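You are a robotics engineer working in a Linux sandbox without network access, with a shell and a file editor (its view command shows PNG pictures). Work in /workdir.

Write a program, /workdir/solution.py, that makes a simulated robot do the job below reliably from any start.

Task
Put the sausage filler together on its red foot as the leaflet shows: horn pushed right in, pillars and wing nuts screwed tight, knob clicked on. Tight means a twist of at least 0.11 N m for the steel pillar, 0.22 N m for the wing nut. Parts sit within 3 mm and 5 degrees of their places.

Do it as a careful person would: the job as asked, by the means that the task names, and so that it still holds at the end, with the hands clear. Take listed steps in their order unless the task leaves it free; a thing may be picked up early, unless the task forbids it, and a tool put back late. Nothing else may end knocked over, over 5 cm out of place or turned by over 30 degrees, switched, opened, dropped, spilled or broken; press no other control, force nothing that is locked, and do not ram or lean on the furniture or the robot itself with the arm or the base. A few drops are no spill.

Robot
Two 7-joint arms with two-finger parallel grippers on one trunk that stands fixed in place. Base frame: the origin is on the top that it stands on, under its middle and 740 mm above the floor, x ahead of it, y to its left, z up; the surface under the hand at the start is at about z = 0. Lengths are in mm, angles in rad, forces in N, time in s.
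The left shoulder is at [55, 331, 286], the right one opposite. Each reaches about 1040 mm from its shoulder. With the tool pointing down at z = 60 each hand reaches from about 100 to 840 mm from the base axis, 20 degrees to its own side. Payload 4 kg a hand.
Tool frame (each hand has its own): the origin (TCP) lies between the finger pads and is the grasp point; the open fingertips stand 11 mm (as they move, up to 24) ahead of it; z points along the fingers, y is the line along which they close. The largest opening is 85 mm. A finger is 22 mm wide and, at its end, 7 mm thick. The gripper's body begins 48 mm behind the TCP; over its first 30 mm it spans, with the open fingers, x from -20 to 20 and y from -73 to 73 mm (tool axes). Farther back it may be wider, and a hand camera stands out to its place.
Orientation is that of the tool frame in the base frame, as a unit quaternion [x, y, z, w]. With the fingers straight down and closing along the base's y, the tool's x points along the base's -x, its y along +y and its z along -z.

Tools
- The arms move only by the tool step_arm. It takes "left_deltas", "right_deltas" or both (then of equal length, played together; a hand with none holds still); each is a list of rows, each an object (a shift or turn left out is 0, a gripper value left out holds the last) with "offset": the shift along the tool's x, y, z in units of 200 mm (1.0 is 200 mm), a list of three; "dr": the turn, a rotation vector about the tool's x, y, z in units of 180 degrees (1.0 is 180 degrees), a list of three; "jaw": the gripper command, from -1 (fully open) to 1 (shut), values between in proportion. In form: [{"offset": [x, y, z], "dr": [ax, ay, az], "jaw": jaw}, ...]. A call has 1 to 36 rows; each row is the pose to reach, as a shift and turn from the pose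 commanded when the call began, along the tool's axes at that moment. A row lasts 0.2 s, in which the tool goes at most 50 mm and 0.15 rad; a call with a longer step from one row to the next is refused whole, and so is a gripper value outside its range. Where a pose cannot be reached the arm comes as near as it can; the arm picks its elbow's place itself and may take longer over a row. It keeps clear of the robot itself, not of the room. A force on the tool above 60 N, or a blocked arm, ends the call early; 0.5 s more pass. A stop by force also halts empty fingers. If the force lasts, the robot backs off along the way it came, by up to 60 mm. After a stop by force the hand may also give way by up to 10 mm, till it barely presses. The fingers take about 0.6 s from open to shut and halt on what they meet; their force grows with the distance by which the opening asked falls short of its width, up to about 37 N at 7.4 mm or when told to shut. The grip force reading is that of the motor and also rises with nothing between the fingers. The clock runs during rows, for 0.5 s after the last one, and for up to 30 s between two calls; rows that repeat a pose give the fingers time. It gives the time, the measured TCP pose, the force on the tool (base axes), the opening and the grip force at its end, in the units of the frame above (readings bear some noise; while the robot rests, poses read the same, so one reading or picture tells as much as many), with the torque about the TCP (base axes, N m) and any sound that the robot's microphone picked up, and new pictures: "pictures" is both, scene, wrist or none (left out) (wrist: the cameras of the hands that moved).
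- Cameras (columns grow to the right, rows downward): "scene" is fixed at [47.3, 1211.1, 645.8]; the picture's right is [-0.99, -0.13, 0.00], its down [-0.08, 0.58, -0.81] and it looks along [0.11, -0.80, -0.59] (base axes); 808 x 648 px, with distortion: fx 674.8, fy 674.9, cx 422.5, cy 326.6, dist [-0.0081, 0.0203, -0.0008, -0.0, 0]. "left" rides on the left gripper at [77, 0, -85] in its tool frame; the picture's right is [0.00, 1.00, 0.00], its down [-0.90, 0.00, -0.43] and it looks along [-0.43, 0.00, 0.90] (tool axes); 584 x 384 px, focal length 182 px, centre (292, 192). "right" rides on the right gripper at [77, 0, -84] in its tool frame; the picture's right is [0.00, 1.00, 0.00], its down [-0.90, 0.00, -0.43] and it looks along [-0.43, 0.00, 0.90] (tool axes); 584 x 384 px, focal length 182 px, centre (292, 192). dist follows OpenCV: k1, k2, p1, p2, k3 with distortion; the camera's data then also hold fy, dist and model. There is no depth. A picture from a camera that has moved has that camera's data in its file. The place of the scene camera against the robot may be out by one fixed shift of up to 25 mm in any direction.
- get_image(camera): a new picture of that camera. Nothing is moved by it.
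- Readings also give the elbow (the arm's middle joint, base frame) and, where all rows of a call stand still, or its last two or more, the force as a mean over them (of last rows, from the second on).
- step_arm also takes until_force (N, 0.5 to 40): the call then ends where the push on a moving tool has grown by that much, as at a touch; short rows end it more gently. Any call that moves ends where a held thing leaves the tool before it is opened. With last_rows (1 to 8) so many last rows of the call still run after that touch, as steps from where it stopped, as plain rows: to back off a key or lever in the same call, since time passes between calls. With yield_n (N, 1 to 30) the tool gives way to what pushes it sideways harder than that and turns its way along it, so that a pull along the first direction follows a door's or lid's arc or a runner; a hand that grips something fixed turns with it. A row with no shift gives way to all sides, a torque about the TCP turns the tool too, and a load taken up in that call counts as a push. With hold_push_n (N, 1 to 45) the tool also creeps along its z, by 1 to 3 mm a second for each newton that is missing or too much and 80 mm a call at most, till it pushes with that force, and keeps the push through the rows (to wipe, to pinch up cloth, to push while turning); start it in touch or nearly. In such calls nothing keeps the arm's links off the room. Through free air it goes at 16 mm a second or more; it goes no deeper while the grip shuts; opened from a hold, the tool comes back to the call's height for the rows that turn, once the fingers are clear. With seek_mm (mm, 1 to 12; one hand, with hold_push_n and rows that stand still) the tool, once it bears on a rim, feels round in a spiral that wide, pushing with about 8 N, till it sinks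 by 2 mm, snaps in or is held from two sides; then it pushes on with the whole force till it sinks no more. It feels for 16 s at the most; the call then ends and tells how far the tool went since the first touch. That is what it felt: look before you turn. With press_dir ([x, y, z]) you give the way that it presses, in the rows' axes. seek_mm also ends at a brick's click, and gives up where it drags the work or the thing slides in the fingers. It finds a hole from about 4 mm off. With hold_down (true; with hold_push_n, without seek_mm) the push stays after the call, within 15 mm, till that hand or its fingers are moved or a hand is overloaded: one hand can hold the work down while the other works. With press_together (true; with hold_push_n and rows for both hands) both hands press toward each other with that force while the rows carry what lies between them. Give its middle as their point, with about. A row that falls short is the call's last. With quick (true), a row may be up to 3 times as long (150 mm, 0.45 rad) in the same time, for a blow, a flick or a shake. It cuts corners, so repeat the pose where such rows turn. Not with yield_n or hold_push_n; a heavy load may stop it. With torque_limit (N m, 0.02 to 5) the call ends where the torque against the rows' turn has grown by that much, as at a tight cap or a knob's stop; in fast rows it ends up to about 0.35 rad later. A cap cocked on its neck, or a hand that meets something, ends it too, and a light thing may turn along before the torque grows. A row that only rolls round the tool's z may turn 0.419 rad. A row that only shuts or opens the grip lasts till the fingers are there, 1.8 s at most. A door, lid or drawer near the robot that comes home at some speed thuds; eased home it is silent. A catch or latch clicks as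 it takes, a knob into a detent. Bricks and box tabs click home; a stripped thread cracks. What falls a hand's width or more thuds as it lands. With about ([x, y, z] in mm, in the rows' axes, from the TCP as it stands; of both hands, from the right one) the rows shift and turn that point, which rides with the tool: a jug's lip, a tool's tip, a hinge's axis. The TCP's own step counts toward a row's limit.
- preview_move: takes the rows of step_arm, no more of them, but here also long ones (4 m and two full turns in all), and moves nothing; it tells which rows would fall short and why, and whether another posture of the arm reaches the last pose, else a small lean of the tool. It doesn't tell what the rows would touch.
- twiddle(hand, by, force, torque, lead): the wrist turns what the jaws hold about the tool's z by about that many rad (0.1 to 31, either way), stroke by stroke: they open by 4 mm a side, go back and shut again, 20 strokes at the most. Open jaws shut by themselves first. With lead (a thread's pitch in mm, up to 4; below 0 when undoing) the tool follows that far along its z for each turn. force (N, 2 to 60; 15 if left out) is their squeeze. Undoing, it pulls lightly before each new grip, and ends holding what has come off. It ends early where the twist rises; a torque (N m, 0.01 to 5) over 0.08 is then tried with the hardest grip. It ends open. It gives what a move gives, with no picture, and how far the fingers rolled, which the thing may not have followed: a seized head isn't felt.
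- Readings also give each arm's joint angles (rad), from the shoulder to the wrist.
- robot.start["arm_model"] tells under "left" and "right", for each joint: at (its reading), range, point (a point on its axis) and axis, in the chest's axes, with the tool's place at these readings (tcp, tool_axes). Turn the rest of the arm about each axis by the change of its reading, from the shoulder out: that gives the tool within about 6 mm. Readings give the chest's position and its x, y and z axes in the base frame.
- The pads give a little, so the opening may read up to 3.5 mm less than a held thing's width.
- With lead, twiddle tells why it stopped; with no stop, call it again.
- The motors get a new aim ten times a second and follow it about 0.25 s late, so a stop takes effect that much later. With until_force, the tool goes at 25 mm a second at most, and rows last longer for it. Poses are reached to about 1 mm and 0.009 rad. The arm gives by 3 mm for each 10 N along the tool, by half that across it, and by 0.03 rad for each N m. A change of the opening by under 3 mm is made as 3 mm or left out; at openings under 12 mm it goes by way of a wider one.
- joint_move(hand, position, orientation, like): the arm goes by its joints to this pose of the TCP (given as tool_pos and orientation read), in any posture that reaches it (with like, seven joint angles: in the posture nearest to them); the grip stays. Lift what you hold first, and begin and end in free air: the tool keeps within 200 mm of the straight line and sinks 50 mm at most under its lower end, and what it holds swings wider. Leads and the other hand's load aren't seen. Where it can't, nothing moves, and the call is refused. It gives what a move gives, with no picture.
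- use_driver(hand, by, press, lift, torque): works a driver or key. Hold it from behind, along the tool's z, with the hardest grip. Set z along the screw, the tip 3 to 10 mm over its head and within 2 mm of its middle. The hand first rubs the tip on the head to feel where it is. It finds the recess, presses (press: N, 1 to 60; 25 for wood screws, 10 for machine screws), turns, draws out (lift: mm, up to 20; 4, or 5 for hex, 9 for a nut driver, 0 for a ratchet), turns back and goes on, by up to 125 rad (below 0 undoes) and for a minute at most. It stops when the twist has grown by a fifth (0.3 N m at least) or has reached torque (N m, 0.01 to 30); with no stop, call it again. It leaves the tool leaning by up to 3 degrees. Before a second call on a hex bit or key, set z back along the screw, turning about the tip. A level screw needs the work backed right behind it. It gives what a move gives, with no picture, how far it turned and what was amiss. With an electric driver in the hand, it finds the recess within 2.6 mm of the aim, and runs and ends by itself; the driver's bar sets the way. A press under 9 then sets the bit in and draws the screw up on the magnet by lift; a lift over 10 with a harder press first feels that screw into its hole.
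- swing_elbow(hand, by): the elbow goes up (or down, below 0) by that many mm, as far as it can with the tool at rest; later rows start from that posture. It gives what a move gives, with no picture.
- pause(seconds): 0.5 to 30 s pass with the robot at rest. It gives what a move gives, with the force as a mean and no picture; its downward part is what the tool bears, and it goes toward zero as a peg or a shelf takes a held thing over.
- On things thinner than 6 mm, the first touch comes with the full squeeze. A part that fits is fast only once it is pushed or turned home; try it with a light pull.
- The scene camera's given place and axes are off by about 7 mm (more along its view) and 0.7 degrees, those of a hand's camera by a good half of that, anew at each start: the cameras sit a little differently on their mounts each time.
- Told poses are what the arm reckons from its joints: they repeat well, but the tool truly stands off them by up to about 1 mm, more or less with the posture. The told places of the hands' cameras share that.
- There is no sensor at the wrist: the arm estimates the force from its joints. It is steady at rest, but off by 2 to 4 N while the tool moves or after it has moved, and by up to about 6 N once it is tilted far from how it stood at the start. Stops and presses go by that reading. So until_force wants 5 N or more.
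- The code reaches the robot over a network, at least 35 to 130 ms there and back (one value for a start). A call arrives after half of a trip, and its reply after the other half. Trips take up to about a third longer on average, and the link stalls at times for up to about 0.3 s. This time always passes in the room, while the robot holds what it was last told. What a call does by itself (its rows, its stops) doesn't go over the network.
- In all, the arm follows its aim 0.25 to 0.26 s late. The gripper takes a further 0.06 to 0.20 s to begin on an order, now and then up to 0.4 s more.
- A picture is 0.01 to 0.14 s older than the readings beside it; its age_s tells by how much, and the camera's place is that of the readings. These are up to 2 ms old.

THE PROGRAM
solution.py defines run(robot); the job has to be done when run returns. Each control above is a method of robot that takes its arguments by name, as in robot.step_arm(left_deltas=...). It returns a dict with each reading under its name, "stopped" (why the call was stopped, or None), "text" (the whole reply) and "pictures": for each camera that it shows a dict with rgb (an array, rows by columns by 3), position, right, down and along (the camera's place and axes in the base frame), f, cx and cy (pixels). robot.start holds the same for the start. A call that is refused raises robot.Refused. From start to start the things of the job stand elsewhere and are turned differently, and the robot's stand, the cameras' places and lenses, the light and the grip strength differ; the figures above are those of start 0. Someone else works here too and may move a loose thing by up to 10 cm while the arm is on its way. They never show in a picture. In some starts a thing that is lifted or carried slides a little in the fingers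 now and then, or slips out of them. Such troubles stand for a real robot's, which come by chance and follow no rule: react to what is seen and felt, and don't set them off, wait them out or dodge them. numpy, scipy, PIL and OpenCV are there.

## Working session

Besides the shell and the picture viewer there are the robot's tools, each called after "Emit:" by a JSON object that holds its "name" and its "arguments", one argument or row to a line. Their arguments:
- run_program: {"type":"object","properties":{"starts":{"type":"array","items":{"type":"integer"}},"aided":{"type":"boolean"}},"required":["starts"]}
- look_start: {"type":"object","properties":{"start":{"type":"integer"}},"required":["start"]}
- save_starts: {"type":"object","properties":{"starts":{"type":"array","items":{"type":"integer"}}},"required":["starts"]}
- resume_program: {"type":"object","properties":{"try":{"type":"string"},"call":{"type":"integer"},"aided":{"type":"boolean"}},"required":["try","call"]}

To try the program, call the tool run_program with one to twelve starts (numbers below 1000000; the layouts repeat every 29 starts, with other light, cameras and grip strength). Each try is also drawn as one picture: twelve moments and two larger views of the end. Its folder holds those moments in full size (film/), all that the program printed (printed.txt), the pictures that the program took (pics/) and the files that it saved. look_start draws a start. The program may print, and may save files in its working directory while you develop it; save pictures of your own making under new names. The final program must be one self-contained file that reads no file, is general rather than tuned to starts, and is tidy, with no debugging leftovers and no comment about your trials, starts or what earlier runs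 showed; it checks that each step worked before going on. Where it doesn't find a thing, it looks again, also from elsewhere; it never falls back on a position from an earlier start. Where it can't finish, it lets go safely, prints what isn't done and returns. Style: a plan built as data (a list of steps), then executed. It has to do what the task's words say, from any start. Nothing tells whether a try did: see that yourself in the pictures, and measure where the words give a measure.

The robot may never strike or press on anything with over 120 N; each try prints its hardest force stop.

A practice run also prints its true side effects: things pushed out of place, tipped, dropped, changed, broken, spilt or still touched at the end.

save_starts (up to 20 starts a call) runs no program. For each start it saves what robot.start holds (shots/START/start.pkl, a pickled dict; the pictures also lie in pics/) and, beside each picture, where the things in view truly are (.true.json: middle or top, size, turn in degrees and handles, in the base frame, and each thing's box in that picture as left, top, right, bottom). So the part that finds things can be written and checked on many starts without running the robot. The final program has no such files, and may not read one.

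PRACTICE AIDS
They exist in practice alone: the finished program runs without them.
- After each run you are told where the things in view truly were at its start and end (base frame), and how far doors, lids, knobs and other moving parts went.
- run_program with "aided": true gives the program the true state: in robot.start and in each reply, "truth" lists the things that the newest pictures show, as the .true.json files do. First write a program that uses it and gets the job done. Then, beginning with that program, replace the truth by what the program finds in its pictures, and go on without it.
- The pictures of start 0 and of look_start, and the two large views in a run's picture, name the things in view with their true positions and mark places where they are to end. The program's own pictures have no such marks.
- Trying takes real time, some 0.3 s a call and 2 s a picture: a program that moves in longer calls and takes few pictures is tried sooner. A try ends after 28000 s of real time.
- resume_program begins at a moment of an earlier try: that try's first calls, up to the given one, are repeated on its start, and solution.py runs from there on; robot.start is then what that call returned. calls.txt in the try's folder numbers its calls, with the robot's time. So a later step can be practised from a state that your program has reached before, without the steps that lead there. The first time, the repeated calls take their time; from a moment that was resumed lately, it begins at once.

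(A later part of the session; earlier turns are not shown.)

```bash
cd /workdir; ls; ls src dev; wc -l src/*.py
```

```text
dev
pics
runs
shots
solution.py
src
start0
dev:
build.py
data.py
det.py
det2.py
detrep.py
e1.py
explore_lib.py
geo.py
lib.py
m_foot.py
m_parts.py
out
sheet.py
spy.py
ster.py
t.py
vis.py
x1.py
x2.py
xlib.py

src:
00_head.py
10_geometry.py
20_parts.py
25_hand.py
30_vision.py
35_search.py
40_arm.py
50_room.py
   16 src/00_head.py
  168 src/10_geometry.py
  104 src/20_parts.py
   31 src/25_hand.py
  159 src/30_vision.py
  107 src/35_search.py
  122 src/40_arm.py
   41 src/50_room.py
  748 total
```

```bash
cd /workdir; cat src/00_head.py src/10_geometry.py src/20_parts.py src/25_hand.py
```

```text
"""Put the sausage filler together on its red foot, in the order of the leaflet.

Lengths are in mm, angles in rad, forces in N; places are in the robot's base frame.
"""
from collections import namedtuple
from dataclasses import dataclass
from functools import cache, cached_property
from itertools import product

import cv2
import numpy as np
from scipy.spatial import ConvexHull, Delaunay, KDTree
from scipy.spatial.transform import Rotation

PI = np.pi
X, Y, Z = np.eye(3)
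# ------------------------------------------------------------------ geometry

def wrap(angle, period=2 * PI):
    return (angle + period / 2) % period - period / 2


def turn(vector):
    return Rotation.from_rotvec(vector).as_matrix()


def turn_of(matrix):
    return Rotation.from_matrix(matrix).as_rotvec()


def heading(yaw):
    return np.array([np.cos(yaw), np.sin(yaw), 0.0])


def bearing(vector):
    return np.arctan2(vector[1], vector[0])


def length(vector):
    return np.linalg.norm(vector, axis=-1)


class Pose(namedtuple("Pose", "p R")):
    """A place p and axes R (as columns)."""

    def __matmul__(self, other):
        return Pose(self.apply(other.p), self.R @ other.R)

    def apply(self, points):
        return np.asarray(points, float) @ self.R.T + self.p

    def inverse(self):
        return Pose(-self.p @ self.R, self.R.T)

    def moved(self, shift):
        return Pose(self.p + shift, self.R)

    def at_height(self, z):
        return self.moved((z - self.p[2]) * Z)

    def nudged(self, change, about=(0, 0, 0)):
        """Shifted by change[:3], and turned by change[3:] about a point of its own."""
        R = turn(change[3:]) @ self.R
        return Pose(self.apply(about) + change[:3] - R @ about, R)

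    @property
    def yaw(self):
        return np.arctan2(-self.R[0, 1], self.R[1, 1])


def spun(pose, count):
    """The pose in so many positions round its own z."""
    return [pose @ upright(0, 0, 0, 2 * PI * k / count) for k in range(count)]


def upright(x, y, z=0.0, yaw=0.0):
    return Pose(np.array([x, y, z], float), turn(yaw * Z))


def pointing_down(yaw, tilt=0.0):
    """Tool axes whose camera faces along yaw; a tilt swings the fingers to the camera's side."""
    return turn(yaw * Z) @ np.diag([-1.0, 1.0, -1.0]) @ turn(tilt * Y)


class Solid:
    """A convex piece between two polygons, with sample points along its edges."""

    def __init__(self, lower, upper, outlined=True, opaque=True):
        self.corners = np.vstack([lower, upper])
        self.planes = np.unique(ConvexHull(self.corners).equations.round(5), axis=0)
        self.outlined, self.opaque = outlined, opaque

    def edges(self, spacing):
        """Rows of point, direction and the normals of the two faces that meet there."""
        lower, upper = np.split(self.corners, 2)
        pairs = [(lower, np.roll(lower, 1, 0)), (upper, np.roll(upper, 1, 0)), (lower, upper)]
        for starts, ends in pairs if self.opaque else pairs[1:2]:
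            for a, b in zip(starts, ends):
                touching = np.abs(self.planes @ np.append((a + b) / 2, 1)) < 0.01
                faces = self.planes[touching, :3]
                other = faces[np.argmin(faces @ faces[0])]
                normals = (faces[0], other) if self.opaque else (self.top, self.top)
                count = max(1, round(length(b - a) / spacing))
                for t in (np.arange(count) + 0.5) / count:
                    yield np.r_[a + t * (b - a), (b - a) / length(b - a), *normals]

    @property
    def top(self):
        lower, upper = np.split(self.corners, 2)
        axis = upper.mean(0) - lower.mean(0)
        return axis / length(axis)

    def hides(self, points, eye):
        """Which of the points lie behind or inside this piece, as seen from the eye."""
        depth = points @ self.planes[:, :3].T + self.planes[:, 3] + 0.4
        slope = (eye - points) @ self.planes[:, :3].T
        share = -depth / np.where(np.abs(slope) < 1e-9, 1e-9, slope)
        enters = np.where(slope < 0, share, 0).max(1)
        leaves = np.where(slope >= 0, share, 1).min(1)
        return enters < leaves


def rod(radius, start, end, end_radius=None, sides=32, at=(0, 0), along=Z, **options):
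    """A cylinder, cone or prism; along=X lays it down, and at is then (y, z)."""
    angles = 2 * PI * np.arange(sides) / sides
    ring = np.c_[np.cos(angles), np.sin(angles)]
    order = [0, 1, 2] if along is Z else [2, 0, 1]
    ends = [(radius, start), (end_radius or radius, end)]
    return Solid(*[np.c_[r * ring + at, np.full(sides, h)][:, order] for r, h in ends], **options)


def hole(radius, height, **options):
    return rod(radius, height - 1, height, opaque=False, **options)


def box(xs, ys, zs, **options):
    outline = [(xs[0], ys[0]), (xs[1], ys[0]), (xs[1], ys[1]), (xs[0], ys[1])]
    return Solid(*[np.array([(x, y, z) for x, y in outline], float) for z in zs], **options)


class Shape:
    """A thing made of convex pieces."""

    def __init__(self, *solids, spacing=2.5):
        self.solids, self.spacing = solids, spacing

    @cached_property
    def edges(self):
        return np.array([row for solid in self.solids if solid.outlined
                         for row in solid.edges(self.spacing)])

    @cached_property
    def corners(self):
        return np.vstack([solid.corners for solid in self.solids])

    @cached_property
    def middle(self):
        return (self.corners.min(0) + self.corners.max(0)) / 2

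    def holds(self, point, margin):
        return any((solid.planes @ np.append(point, 1)).max() < margin for solid in self.solids)

    def hides(self, points, eye):
        return np.any([solid.hides(points, eye) for solid in self.solids if solid.opaque], axis=0)

    def outline(self, eye):
        """Points and directions of the edges that show from the eye, in the shape's own axes."""
        points, directions, first, second = np.split(self.edges, 4, axis=1)
        facing = [((eye - points) * normal).sum(1) > 0 for normal in (first, second)]
        cosine = (first * second).sum(1)
        sharp = (cosine < 0.8) | (cosine > 0.9999)
        shows = (facing[0] ^ facing[1]) | (sharp & facing[0])
        shows[shows] = ~self.hides(points[shows], eye)
        return points[shows], directions[shows]


def paint(image, pixels, value):
    """Fill the convex hull of the pixels."""
    cv2.fillConvexPoly(image, cv2.convexHull(pixels.round().astype(np.int32)), np.atleast_1d(value).astype(float).tolist())


def grow(image, radius):
    size = 2 * round(radius) + 1
    return cv2.dilate(image, cv2.getStructuringElement(cv2.MORPH_ELLIPSE, (size, size)))
# ------------------------------------------------------------------ the kit

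STUD_SPAN = 62.0
SOCKET_FACE, SOCKET_HEIGHT = -62.0, 34.0
BOSS_TOP, STUD_TOP, SHOULDER, SPIGOT_TOP = 30.0, 37.5, 55.0, 75.0
BLOCK_TOP, PIN_SPAN = 16.0, 30.0


def wing(side):
    outline = [(7.3, 1.8), (18.8, 8.4), (18.8, 20.5), (12.5, 20.5), (7.3, 10)]
    return Solid(*[np.array([(side * x, y, z) for x, z in outline]) for y in (-1.8, 1.8)])


FOOT = Shape(
    box((-46, 46), (-87.7, 87.7), (0, 9.5)),
    rod(34, 9.5, SHOULDER, outlined=False),
    rod(25.9, SHOULDER, SPIGOT_TOP - 2),
    hole(9, SPIGOT_TOP),
    rod(15, SOCKET_FACE, -30, at=(0, SOCKET_HEIGHT), along=X),
    *[rod(12, 9.5, BOSS_TOP, at=(0, y), outlined=False) for y in (-STUD_SPAN, STUD_SPAN)],
    *[rod(3.8, BOSS_TOP, STUD_TOP, at=(0, y), sides=16) for y in (-STUD_SPAN, STUD_SPAN)],
    *[rod(6, 9.5, 14, at=(x, y), sides=6) for x in (-33, 33) for y in (-75, 75)])
HORN = Shape(rod(5.7, -51, 1.5, 8.2, at=(0, 12.5), along=X),
             rod(14.6, 1.5, 27, sides=6, at=(0, 12.5), along=X),
             rod(9.1, 27, 51, at=(0, 12.5), along=X))
PILLAR = Shape(rod(9.7, 0, 10), rod(7.6, 10, 93), rod(9.9, 93, 123.3, sides=6),
               rod(3.8, 123.3, 144.4, sides=16))
BLOCK = Shape(box((-60, 60), (-30, 30), (0, BLOCK_TOP)))
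RING = Shape(rod(30, 0, 8), hole(26.3, 8))
BARREL = Shape(rod(29, 0, 90), hole(26, 90))
PISTON = Shape(rod(25.6, 0, 14), rod(6, 14, 132, sides=16))
CROSSBAR = Shape(box((-78, 78), (-14, 14), (0, 14)), hole(6.6, 14),
                 *[hole(4.5, 14, at=(x, 0), sides=16) for x in (-STUD_SPAN, STUD_SPAN)])
NUT = Shape(rod(9.1, 0, 10), hole(4.2, 10, sides=16), wing(1), wing(-1), spacing=1.5)
BUFFER = Shape(rod(13, 0, 14), hole(7.4, 14))
KNOB = Shape(rod(13, 0, 19), rod(21, 19, 30), rod(21, 30, 33, 18))

ROUND = 24

# A way to lie: the turn from upright, the height at which the outline shows best, what it stands on.
Rest = namedtuple("Rest", "tilt level floor", defaults=[0.0])

# A way to grip: the point between the pads, how far the fingertips pass it, the width there, the
# opening before and the one asked for, the turn from closing along y, and whether it serves to fit.
Pinch = namedtuple("Pinch", "point bite width opening squeeze yaw fits", defaults=[0.0, 0.0, True])


@dataclass(frozen=True, eq=False)
class Kind:
    """A kind of thing. Its tint is how it stands out from the table: lighter, redder, yellower."""

    name: str
    shape: Shape
    tint: tuple
    symmetry: int
    rests: tuple
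    pinches: tuple = ()

    def resting(self, rest):
        """Its pose when it lies that way with its middle over the origin."""
        R = turn(rest.tilt)
        lowest = (self.shape.corners @ R[2]).min()
        return Pose(np.r_[-(R @ self.shape.middle)[:2], rest.floor - lowest], R)

    def is_round(self, pose):
        return self.symmetry == ROUND and abs(pose.R[2, 2]) > 0.99


RED, ORANGE, BRASS, WOOD = (0, 0.94, -0.29), (0.2, 0.3, 0.35), (0, -0.1, 0.5), (0.3, -0.14, 0)
WHITE, STEEL, DARK = (0.65, -0.5, -0.6), (0.3, -0.4, -0.5), (-0.6, -0.15, -0.3)
UP, OVER = 0 * Y, PI / 2 * Y

KINDS = {kind.name: kind for kind in [
    Kind("foot", FOOT, RED, 1, (Rest(UP, 16),)),
    Kind("block", BLOCK, WOOD, 2, (Rest(UP, 16),)),
    Kind("horn", HORN, WHITE, 1, (Rest(UP, 12),), (Pinch((13, 0, 12.5), 10, 28.9, 52),)),
    Kind("pillar", PILLAR, STEEL, 6, (Rest(UP, 120), Rest(UP, 136, BLOCK_TOP), Rest(OVER, 10)),
         (Pinch((0, 0, 108), 24, 17.5, 40),)),
    Kind("ring", RING, ORANGE, ROUND, (Rest(UP, 6),), (Pinch((0, 28.2, 4), 0.5, 5.3, 24),)),
    Kind("barrel", BARREL, STEEL, ROUND, (Rest(UP, 88), Rest(OVER, 30)),
         (Pinch((0, 0, 72), 8, 57.3, 78),)),
    Kind("piston", PISTON, WHITE, ROUND, (Rest(UP, 12), Rest(1.735 * Y, 20)),
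         (Pinch((0, 0, 116), 20, 12, 40),)),
    Kind("crossbar", CROSSBAR, RED, 2, (Rest(UP, 12),), (Pinch((0, 0, 7), 5, 28.1, 50),)),
    Kind("nut", NUT, BRASS, 2, (Rest(UP, 12), Rest(PI / 2 * X, 10), Rest(2.18 * X, 10)),
         (Pinch((0, 0, 15), 4, 3.9, 30), Pinch((0, 0, 6), 4, 18.2, 40, fits=False),
          Pinch((0, 0, 14), 6, 37.6, 58, yaw=PI / 2, fits=False))),
    Kind("buffer", BUFFER, DARK, ROUND, (Rest(UP, 12), Rest(OVER, 13)),
         (Pinch((0, 0, 7), 5, 24.8, 46, squeeze=24),)),
    Kind("knob", KNOB, WOOD, ROUND, (Rest(UP, 28), Rest(PI * Y, 14), Rest(1.17 * Y, 20)),
         (Pinch((0, 0, 24.5), 7.5, 42.1, 62),))]}


@dataclass(eq=False)
class Part:
    """A thing on the table, where it was last seen."""

    kind: Kind
    pose: Pose = None
    fitted: bool = False

    @property
    def middle(self):
        return self.pose.apply(self.kind.shape.middle)
# ------------------------------------------------------------------ the hand

def fingertip(opening):
    """How far the fingertips stand ahead of the TCP."""
    return np.sqrt(57 ** 2 - (opening / 2 - 6.3) ** 2) - 33


def hand_boxes(opening):
    """The hand as boxes (x range, y range, z range) in the tool's axes."""
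    half, tip = opening / 2, fingertip(opening)
    finger = [((-11, 11), (half, half + 11), (tip - 38, tip)),
              ((-15, 15), (half - 2, half + 26), (tip - 60, tip - 40)),
              ((-19, 19), (0, 62 + half / 4), (-104, -62)),
              ((-19, 19), (0, half + 31), (-62, tip - 58))]
    mirrored = [(xs, (-ys[1], -ys[0]), zs) for xs, ys, zs in finger]
    return finger + mirrored + [((-20, 20), (-30, 30), (-62, -48)),
                                ((-53, -30), (-15, 15), (-121, -85)),
                                ((-40, 40), (-40, 40), (-260, -100)),
                                ((60, 100), (-15, 15), (-125, -83)),
                                ((30, 82), (-47, 47), (-172, -143)),
                                ((-60, 60), (-60, 60), (-360, -260))]


@cache
def hand_points(opening):
    """Points all over those faces of the hand that can come to lie underneath."""
    points = []
    for ranges in hand_boxes(opening):
        xs, ys, zs = [np.linspace(low, high, int((high - low) / 8) + 2) for low, high in ranges]
        points += [*product(xs, ys, zs[-1:]), *product(xs[[0, -1]], ys, zs)]
    return np.array(points)
```

```bash
cd /workdir; cat src/30_vision.py src/35_search.py
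```

```text
# ------------------------------------------------------------------ pictures

LENS_SPREAD = np.array([3, 3, 3, 0.006, 0.006, 0.006])
ON_TABLE = np.array([20, 20, 0, 0, 0, 0.5])

Fit = namedtuple("Fit", "pose support")


class Lens:
    """Where a hand's camera sits: its told mount, and the error of that mount."""

    def __init__(self):
        self.error = np.zeros(6)
        self.sightings = []
        self.mount = self.offset = None

    def note(self, tool, camera):
        """Learn the mount, and the steady offset between told camera places and told tool places."""
        self.sightings.append((tool, camera))
        terms = np.vstack([np.c_[tool.R, np.eye(3)] for tool, _ in self.sightings] + [0.2 * np.eye(6)[3:]])
        gaps = np.concatenate([camera.p - tool.p for tool, camera in self.sightings] + [np.zeros(3)])
        place, self.offset = np.split(np.linalg.lstsq(terms, gaps, rcond=None)[0], 2)
        axes = Rotation.from_matrix([tool.R.T @ camera.R for tool, camera in self.sightings])
        self.mount = Pose(place, axes.mean().as_matrix())


class View:
    """One picture of a hand's camera."""

    def __init__(self, picture, lens, tool, opening):
        axes = np.c_[picture["right"], picture["down"], picture["along"]]
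        self.told = Pose(np.array(picture["position"], float), Rotation.from_matrix(axes).as_matrix())
        self.focal = picture["f"]
        self.centre = np.array([picture["cx"], picture["cy"]]) - 0.5
        self.image = cv2.GaussianBlur(picture["rgb"].astype(np.float32), (0, 0), 0.6)
        self.lens, self.opening = lens, opening
        lens.note(tool, self.told)

    @property
    def tool(self):
        return self.told.moved(-self.lens.offset) @ self.lens.mount.inverse()

    def camera(self, change=0):
        error = self.lens.error + change
        return self.told.moved(-self.lens.offset) @ Pose(error[:3], turn(error[3:]))

    def project(self, points, change=0):
        local = self.camera(change).inverse().apply(points)
        return self.centre + self.focal * local[..., :2] / np.maximum(local[..., 2:], 1)

    def sample(self, image, pixels, how=cv2.INTER_LINEAR):
        """The image's values at rows or grids of pixels; 0 outside it."""
        grid = np.atleast_3d(pixels.T).T.astype(np.float32)
        values = cv2.remap(image, grid, None, how)
        return values if pixels.ndim == 3 else values[0]

    @cached_property
    def fingers(self):
        return Shape(*[box(*np.add(ranges, (-1.2, 1.2))) for ranges in hand_boxes(self.opening)[:9]])

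    @cached_property
    def clear(self):
        """1 where the picture shows the room, 0 on the hand and along the border."""
        mask = np.pad(np.ones(np.subtract(self.image.shape[:2], 2), np.float32), 1)
        for solid in self.fingers.solids:
            paint(mask, self.project(self.tool.apply(np.maximum(solid.corners, (-99, -99, -92)))), 0)
        return mask

    @cached_property
    def tints(self):
        """Lightness, redness and yellowness as logarithms, so that the light only adds to them."""
        return np.log(self.image + 8) @ np.float32([[1 / 6, 1 / 6, 1 / 6], [1, -1, 0], [0, 1, -1]]).T

    def from_level(self, z):
        """The homography from the level plane at this height into the picture."""
        camera = self.camera()
        return np.c_[self.focal * X, self.focal * Y, [*self.centre, 1]] @ camera.R.T @ np.c_[X, Y, z * Z - camera.p]

    def shows(self, points):
        """Which points lie in the picture, and not behind the fingers."""
        pixels = self.project(points)
        inside = np.all((pixels > 3) & (pixels < np.array(self.image.shape[1::-1]) - 4), axis=1)
        to_tool = self.tool.inverse()
        return inside & ~self.fingers.hides(to_tool.apply(points), to_tool.apply(self.camera().p))

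    def outline(self, shape, pose, screens=()):
        """The shape's edge points that show here, with their pixels and normals in the picture."""
        eye = self.camera().p
        points, directions = shape.outline(pose.inverse().apply(eye))
        shown = self.shows(pose.apply(points))
        for screen, where in screens:
            shown &= ~screen.hides((where.inverse() @ pose).apply(points), where.inverse().apply(eye))
        points, directions = points[shown], directions[shown]
        pixels = self.project(pose.apply(points))
        along = self.project(pose.apply(points + 0.1 * directions)) - pixels
        return points, pixels, along[:, ::-1] * (1, -1) / (length(along)[:, None] + 1e-9)

    def edges_near(self, pixels, normals, reach):
        """For each pixel, how far along its normal the best edge lies, and how clear it is (0 to 1)."""
        if not len(pixels):
            return np.zeros(0), np.zeros(0)
        steps = np.arange(-reach - 1, reach + 1.01, 0.5)
        profile = self.sample(self.image, pixels[:, None] + steps[:, None] * normals[:, None], cv2.INTER_CUBIC)
        slope = length(profile[:, 2:] - profile[:, :-2])
        before, here, after, steps = slope[:, :-2], slope[:, 1:-1], slope[:, 2:], steps[2:-2]
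        merit = here * (here >= before) * (here >= after) * np.exp(-0.5 * (steps / reach) ** 2)
        best = np.arange(len(pixels)), merit.argmax(1)
        bend = np.minimum(before[best] - 2 * here[best] + after[best], -1e-6)
        offsets = steps[best[1]] + np.clip(0.25 * (before[best] - after[best]) / bend, -0.5, 0.5)
        contrast = (merit[best] > 0) * here[best] / (profile.mean((1, 2)) + 20)
        return offsets, contrast ** 2 / (contrast ** 2 + 0.15 ** 2)


def support(shape, pose, views, screens=()):
    """The share of the shape's outline that lies on edges in the pictures."""
    found = [view.edges_near(*view.outline(shape, pose, screens)[1:], 2) for view in views]
    offsets, clearness = np.hstack(found)
    return (clearness * np.exp(-0.5 * (offsets / 0.7) ** 2)).sum() / (len(offsets) + 10)


def fit(shape, pose, views, spread, reaches=(6, 4, 2.5, 1.5, 1.5), axes=np.eye(3), about=(0, 0, 0),
        screens=(), lens=None):
    """Lay the shape's outline on the edges in the pictures.

    spread tells how far the pose may be off, along and about the given axes. With a lens, that
    camera's place on the hand is corrected too. Screens are (shape, pose) of things in the way.
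    """
    spread = np.r_[spread, LENS_SPREAD * (lens is not None)]
    free = np.flatnonzero(spread)
    drift = np.r_[np.zeros(6), lens.error if lens else np.zeros(6)]

    def changed(change):
        return pose.nudged(np.r_[axes @ change[:3], axes @ change[3:6]], np.asarray(about, float))

    def misses(change):
        where = changed(change)
        return np.concatenate([((view.project(where.apply(points), change[6:]) - aims) * normals).sum(1)
                               for view, points, aims, normals, _ in matches])

    for reach in reaches:
        matches = []
        for view in views:
            points, pixels, normals = view.outline(shape, pose, screens)
            offsets, clearness = view.edges_near(pixels, normals, reach)
            matches.append((view, points, pixels + offsets[:, None] * normals, normals, clearness))
        clearness = np.concatenate([match[-1] for match in matches])
        miss = misses(np.zeros(12))
        slopes = np.array([(misses(1e-3 * spread * unit) - miss) / 1e-3 for unit in np.eye(12)[free]]).T
        step = np.zeros(len(free))
        for scale in reach * np.array([1, 0.5, 0.3, 0.3]):
            weighted = slopes.T * clearness / (1 + ((miss + slopes @ step) / scale) ** 2)
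            step = -np.linalg.solve(weighted @ slopes + np.eye(len(free)),
                                    weighted @ miss + drift[free] / spread[free])
        change = np.zeros(12)
        change[free] = step * spread[free]
        pose, drift = changed(change), drift + change
        if lens:
            lens.error = drift[6:]
    return Fit(pose, support(shape, pose, views, screens))
# ------------------------------------------------------------------ finding things

PIXEL = 2.0
TALLEST = 290.0

Sighting = namedtuple("Sighting", "rating kind pose")


def lay_on_table(kind, pose, views, reaches, screens=()):
    """Fit a thing that lies on the table, in the pictures that were taken nearest to it."""
    nearest = sorted(views, key=lambda view: length(view.camera().apply(100 * Z) - pose.p))[:5]
    spread = ON_TABLE * (1, 1, 1, 1, 1, not kind.is_round(pose))
    return fit(kind.shape, pose, nearest, spread, reaches, about=kind.shape.middle, screens=screens)


def sketch(kind, pose):
    """The thing's tints as seen from straight above; deep holes are dark, shallow ones show the table."""
    half = int(length(pose.apply(kind.shape.corners)[:, :2]).max() / PIXEL) + 7
    image = np.zeros((4 * (2 * half + 1), 4 * (2 * half + 1), 3), np.float32)
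    for solid in kind.shape.solids:
        corners = pose.apply(solid.corners)
        deep = np.ptp(corners[:, 0]) < 3 * corners[:, 2].max()
        paint(image, 4 * (corners[:, :2] / PIXEL + half) + 1.5, kind.tint if solid.opaque else np.multiply(DARK, deep))
    return cv2.GaussianBlur(cv2.resize(image, None, fx=0.25, fy=0.25, interpolation=cv2.INTER_AREA), (0, 0), 0.8)


class Overview:
    """The table round a point as seen from above, merged from several pictures."""

    def __init__(self, views, centre, reach):
        self.views, self.centre, self.reach = views, centre * (1, 1, 0), reach
        self.steps = np.arange(-reach - 80, reach + 80, PIXEL)
        self.picture = cache(self.picture)

    def picture(self, level):
        """The tints, sharp at this height."""
        xs, ys = np.meshgrid(self.centre[0] + self.steps, self.centre[1] + self.steps)
        to_table = np.c_[PIXEL * X, PIXEL * Y, [xs[0, 0], ys[0, 0], 1]]
        total, weights = 0, 1e-6
        for view in self.views:
            x, y, z = view.camera().p
            tints, clear = [cv2.warpPerspective(image, view.from_level(level) @ to_table, xs.shape,
                                                flags=cv2.INTER_LINEAR | cv2.WARP_INVERSE_MAP)
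                            for image in (view.tints, view.clear)]
            steepness = 1 / (1 + np.float32(((xs - x) ** 2 + (ys - y) ** 2) / (z - level) ** 2))
            weight = (clear * steepness ** 6)[..., None]
            total, weights = total + weight * tints, weights + weight
        return total / weights

    def likeness(self, stencil, level):
        """For each pixel, how well the tints round it agree with the stencil."""
        picture = self.picture(level)
        window = grow(np.float32(length(stencil) > 0.3 * length(stencil).max()), 4)
        window /= window.sum()
        stencil = stencil - np.tensordot(window, stencil)
        strength = np.sqrt((window * length(stencil) ** 2).sum())
        variance = cv2.filter2D((picture ** 2).sum(2), -1, window) - (cv2.filter2D(picture, -1, window) ** 2).sum(2)
        agreement = sum(cv2.filter2D(picture[..., k], -1, window * stencil[..., k] / strength) for k in range(3))
        return agreement / np.sqrt(np.maximum(variance, 0) + (0.4 * strength) ** 2)

    def sightings(self, kind, rests, count=6):
        """The likeliest places of such a thing, rated by its colours and its edges."""
        within = np.hypot(*np.meshgrid(self.steps, self.steps)) <= self.reach
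        for rest in rests:
            lying = kind.resting(rest)
            period = 2 * PI / (kind.symmetry if abs(lying.R[2, 2]) > 0.99 else 1)
            step = period if kind.is_round(lying) else min(0.3, 9 / length(lying.apply(kind.shape.corners)[:, :2]).max())
            poses = [upright(0, 0, 0, yaw) @ lying for yaw in np.arange(0, period, step)]
            scores = np.array([self.likeness(sketch(kind, pose), rest.level) for pose in poses])
            best = scores.max(0)
            peaks = zip(*np.nonzero((best == grow(best, 7)) & (best > 0.1) & within))
            for row, column in sorted(peaks, key=lambda peak: -best[peak])[:count]:
                pose = poses[scores[:, row, column].argmax()].moved(self.centre + [*self.steps[[column, row]], 0])
                laid = lay_on_table(kind, pose, self.views, (3, 2, 1.5))
                yield Sighting(best[row, column] * laid.support, kind, laid.pose)


def relief(view, neighbours):
    """Points of the room that this picture and its neighbours agree on."""
    def detail(of):
        fine = (of.tints - cv2.GaussianBlur(of.tints, (0, 0), 2.5)) * np.float32([2, 0.7, 0.7])
        return fine * (1 - grow(1 - of.clear, 4))[..., None]

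    def mean(image):
        return cv2.blur(cv2.transform(image, np.ones((1, 3), np.float32)), (7, 7))[::2, ::2]

    left, width, height = 60, 464, 288
    from_crop = np.c_[X, Y, [left, 0, 1]]
    own, others = detail(view)[:height, left:left + width], [detail(other) for other in neighbours]
    eye, energy = view.camera().p, mean(own ** 2) + 0.002
    parallax = view.focal * max(length(other.camera().p - eye) for other in neighbours)
    levels = eye[2] - parallax / np.arange(parallax / (eye[2] + 25), parallax / max(eye[2] - TALLEST, 110))
    scores = []
    for z in levels:
        to_level = np.linalg.inv(view.from_level(z)) @ from_crop
        warped = [cv2.warpPerspective(image, other.from_level(z) @ to_level, (width, height),
                                      flags=cv2.INTER_LINEAR | cv2.WARP_INVERSE_MAP)
                  for image, other in zip(others, neighbours)]
        scores.append(np.min([2 * mean(own * image) / (energy + mean(image ** 2)) for image in warped], axis=0))
    scores, numbers = np.array(scores), np.arange(len(levels))
    best, level = scores.max(0), scores.argmax(0)
    rival = np.where(np.abs(numbers[:, None, None] - level) > 3, scores, 0).max(0)
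    rows, columns = np.nonzero((best > 0.7) & (rival < best - 0.2) & (level > 0) & (level < numbers[-1]))
    below, at, above = [scores[level[rows, columns] + k, rows, columns] for k in (-1, 0, 1)]
    z = np.interp(level[rows, columns] + 0.5 * (below - above) / (below - 2 * at + above - 1e-9), numbers, levels)
    rays = np.c_[(2 * np.c_[columns + left / 2, rows] - view.centre) / view.focal, np.ones(len(z))] @ view.camera().R.T
    return eye + rays * ((z - eye[2]) / rays[:, 2])[:, None]
```

```bash
cd /workdir; cat src/40_arm.py src/50_room.py; cat dev/spy.py dev/build.py
```

```text
# ------------------------------------------------------------------ the arms

ROW_SHIFT, ROW_TURN, ROWS_PER_CALL = 45.0, 0.135, 36
WIDEST = 85.0
UPPER_ARM, FOREARM, WRIST_BEHIND = 421.0, 314.5, 310.0


class Trouble(Exception):
    """A move or a check that did not work out."""


def line(start, end, shift=ROW_SHIFT):
    """Poses along the straight way from start to end."""
    change = np.r_[end.p - start.p, turn_of(end.R @ start.R.T)]
    count = int(1 + max(length(change[:3]) / shift, length(change[3:]) / ROW_TURN))
    return [start.nudged(change * (k + 1) / count) for k in range(count)]


class Rig:
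    """The robot with its newest readings."""

    def __init__(self, robot):
        self.robot, self.readings = robot, robot.start
        self.arms = [Arm(self, side) for side in ("left", "right")]

    def call(self, control, **arguments):
        try:
            reply = getattr(self.robot, control)(**arguments)
        except self.robot.Refused as refusal:
            raise Trouble(f"{control} was refused: {refusal}") from refusal
        if "left_tool_pos" in reply:
            self.readings = reply
        return reply


class Arm:
    def __init__(self, rig, side):
        self.rig, self.side, self.lens = rig, side, Lens()
        model = rig.readings["arm_model"][side]
        self.shoulder = np.r_[model["point"][0][:2], 0] + rig.readings["chest position"]
        self.roll_sign = np.sign(model["axis"][6][2])
        self.outward = np.sign(self.shoulder[1])

    def reading(self, name):
        return np.array(self.rig.readings[f"{self.side}_{name}"], float)

    @property
    def pose(self):
        return Pose(self.reading("tool_pos"), Rotation.from_quat(self.reading("orientation")).as_matrix())

    @property
    def opening(self):
        return float(self.reading("width"))

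    @property
    def roll(self):
        """The last joint's angle, counted about the base's z; 0 with the camera on the far side."""
        return self.roll_sign * self.reading("joint angles")[6]

    def wrist(self, pose):
        """From the shoulder to the wrist."""
        return pose.p - WRIST_BEHIND * pose.R[:, 2] - self.shoulder

    def joints(self, pose):
        """The left arm's joint angles at this pose with the elbow on top; the right arm's mirror them."""
        wrist = self.wrist(pose)
        elbow = np.arccos(np.clip((wrist @ wrist - UPPER_ARM ** 2 - FOREARM ** 2) / (2 * UPPER_ARM * FOREARM), -1, 1))
        lean = np.arctan2(length(wrist[:2]), wrist[2]) - bearing(UPPER_ARM * X + FOREARM * heading(elbow))
        rest = (turn(bearing(wrist) * Z) @ turn((lean + elbow) * Y)).T @ pose.R
        return np.array([-bearing(wrist), lean, 0, elbow,
                         -bearing(rest[:, 2]), np.arccos(min(rest[2, 2], 1)), -bearing(rest[2])])

    def roll_at(self, pose):
        return self.joints(pose)[6]

    def swing(self, goal):
        """Go by the joints, which also brings the elbow back on top."""
        like = self.joints(goal) * self.outward ** np.arange(1, 8)
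        self.rig.call("joint_move", hand=self.side, position=goal.p.tolist(), like=like.tolist(),
                      orientation=Rotation.from_matrix(goal.R).as_quat().tolist())

    def arc(self, start, end, roll):
        """Poses round the shoulder from start to end; the tool turns the way that its last joint allows."""
        swing = bearing(self.wrist(end)) - bearing(self.wrist(start))
        spin = wrap(end.yaw - start.yaw)
        spin += 2 * PI * round((self.roll_at(end) - roll + swing - spin) / (2 * PI))
        lean = turn_of(start.R.T @ turn(-spin * Z) @ end.R)
        ends = np.array([(length(d[:2]), bearing(d), d[2]) for d in (start.p - self.shoulder, end.p - self.shoulder)])
        way = length((ends[1] - ends[0]) * (1, ends[:, 0].max(), 1))
        count = int(1 + max(way / ROW_SHIFT, (abs(spin) + length(lean)) / ROW_TURN))
        shares = (np.arange(count) + 1) / count
        return [Pose(self.shoulder + radius * heading(angle) + height * Z, turn(t * spin * Z) @ start.R @ turn(t * lean))
                for t, (radius, angle, height) in zip(shares, ends[0] + shares[:, None] * (ends[1] - ends[0]))]

    def rows(self, poses, opening=None):
        jaw = {} if opening is None else {"jaw": float(np.clip(1 - 2 * opening / WIDEST, -1, 1))}
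        steps = [self.pose.inverse() @ pose for pose in poses]
        return {f"{self.side}_deltas": [
            {"offset": (step.p / 200).tolist(), "dr": (turn_of(step.R) / PI).tolist(), **jaw} for step in steps]}

    def reaches(self, poses):
        """Whether the arm can follow these poses from where it is."""
        every = len(poses) // (ROWS_PER_CALL - 1) + 1
        reply = self.rig.call("preview_move", **self.rows(poses[every - 1:-1:every] + poses[-1:]))
        return "fall short" not in reply["text"]

    def play(self, poses, opening=None, **options):
        for first in range(0, len(poses), ROWS_PER_CALL):
            reply = self.rig.call("step_arm", **self.rows(poses[first:first + ROWS_PER_CALL], opening), **options)
            if reply["stopped"]:
                break
        return reply

    def move(self, goal, shift=ROW_SHIFT, opening=None, **options):
        return self.play(line(self.pose, goal, shift), opening, **options)

    def grip(self, opening):
        return self.play([self.pose], opening)

    def look(self):
        picture = self.rig.call("get_image", camera=self.side)["pictures"][self.side]
        return View(picture, self.lens, self.pose, self.opening)
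# ------------------------------------------------------------------ the room

CELL = 2.0
MAP_CORNER, MAP_SIZE = np.array([-300.0, -1300.0]), (650, 1300)
BARE = -100.0


class Room:
    """How high things stand over the table, cell by cell."""

    def __init__(self, heights=None):
        self.heights = np.full(MAP_SIZE, BARE, np.float32) if heights is None else heights
        self.grown = cache(lambda margin: grow(self.heights, margin / CELL))

    @staticmethod
    def cells(points):
        return tuple(np.clip(((points[..., :2] - MAP_CORNER) / CELL + 0.5).astype(int), 0, np.subtract(MAP_SIZE, 1)).T)

    def with_points(self, points):
        """With those of the points that stand clearly above the table and are not stray ones."""
        points = points[points[:, 2] > 14]
        points = points[KDTree(points).query_ball_point(points, 8, return_length=True) >= 8]
        heights = self.heights.copy()
        np.maximum.at(heights, self.cells(points), points[:, 2])
        return Room(grow(heights, 1))

    def with_things(self, things):
        pieces = [pose.apply(solid.corners) for shape, pose in things for solid in shape.solids]
        layer = Room().heights
        for corners in sorted(pieces, key=lambda corners: corners[:, 2].max()):
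            paint(layer, (corners[:, 1::-1] - MAP_CORNER[::-1]) / CELL, corners[:, 2].max())
        return Room(np.maximum(self.heights, layer))

    def without(self, things):
        """Without what was seen of these things."""
        theirs = Room().with_things(things).grown(20)
        return Room(np.where(self.heights < theirs + 40, np.float32(BARE), self.heights))

    def overlap(self, points, margin):
        """How far the points would have to rise to pass over all that stands within the margin."""
        return (self.grown(margin)[self.cells(points)] - points[:, 2]).max()


# ---- dev only ----
import pickle as _pk, time as _tm
class Spy:
    def __init__(s,robot):
        s._r=robot; s.start=robot.start; s.Refused=robot.Refused; s.n=0; s.truth=robot.start.get('truth'); s.log=open('spy.txt','w'); s.t0=_tm.time()
        _pk.dump(robot.start,open('start.pkl','wb'))
    def __getattr__(s,name):
        f=getattr(s._r,name)
        def g(**kw):
            s.n+=1
            try: r=f(**kw)
            except s.Refused as e:
                print(s.n,name,'REFUSED',e,file=s.log,flush=True); raise
            if r.get('truth'): s.truth=r['truth']
            h=kw.get('hand') or kw.get('camera') or ('left' if 'left_deltas' in kw else 'right')
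            std=('t:','left_','right_','chest','truth')
            extra=' | '.join(l for l in r['text'].split('\n') if not l.startswith(std) and 'joints allow' not in l)
            opts={k:(len(v) if k.endswith('deltas') else v) for k,v in kw.items()}
            rd=' '.join(f"{k}={r.get(h+'_'+kk)}" for k,kk in (('p','tool_pos'),('F','ft_force'),('T','wrist_torque'),('w','width'),('g','gripper_force'))) if h+'_tool_pos' in r else ''
            q=r.get(h+'_joint angles')
            print(s.n,r.get('t'),name,opts,rd,'q='+','.join(f'{x:.2f}' for x in q) if q else '',extra,file=s.log,flush=True)
            if r.get('pictures'): _pk.dump(r,open(f'r{s.n:04d}.pkl','wb'))
            return r
        return g
def say(*a):
    print(*a); print('   #',*a,file=_SPY.log,flush=True)
np.set_printoptions(precision=2,suppress=True,linewidth=200)
import sys,glob
# build.py [extra files...]  -> solution.py ; without extras: the clean program
parts=[open(f).read().strip('\n') for f in sorted(glob.glob('/workdir/src/*.py'))]
txt='\n\n\n'.join(parts)+'\n'
for f in sys.argv[1:]: txt+=open(f).read()
open('/workdir/solution.py','w').write(txt)
compile(txt,'solution.py','exec')
```

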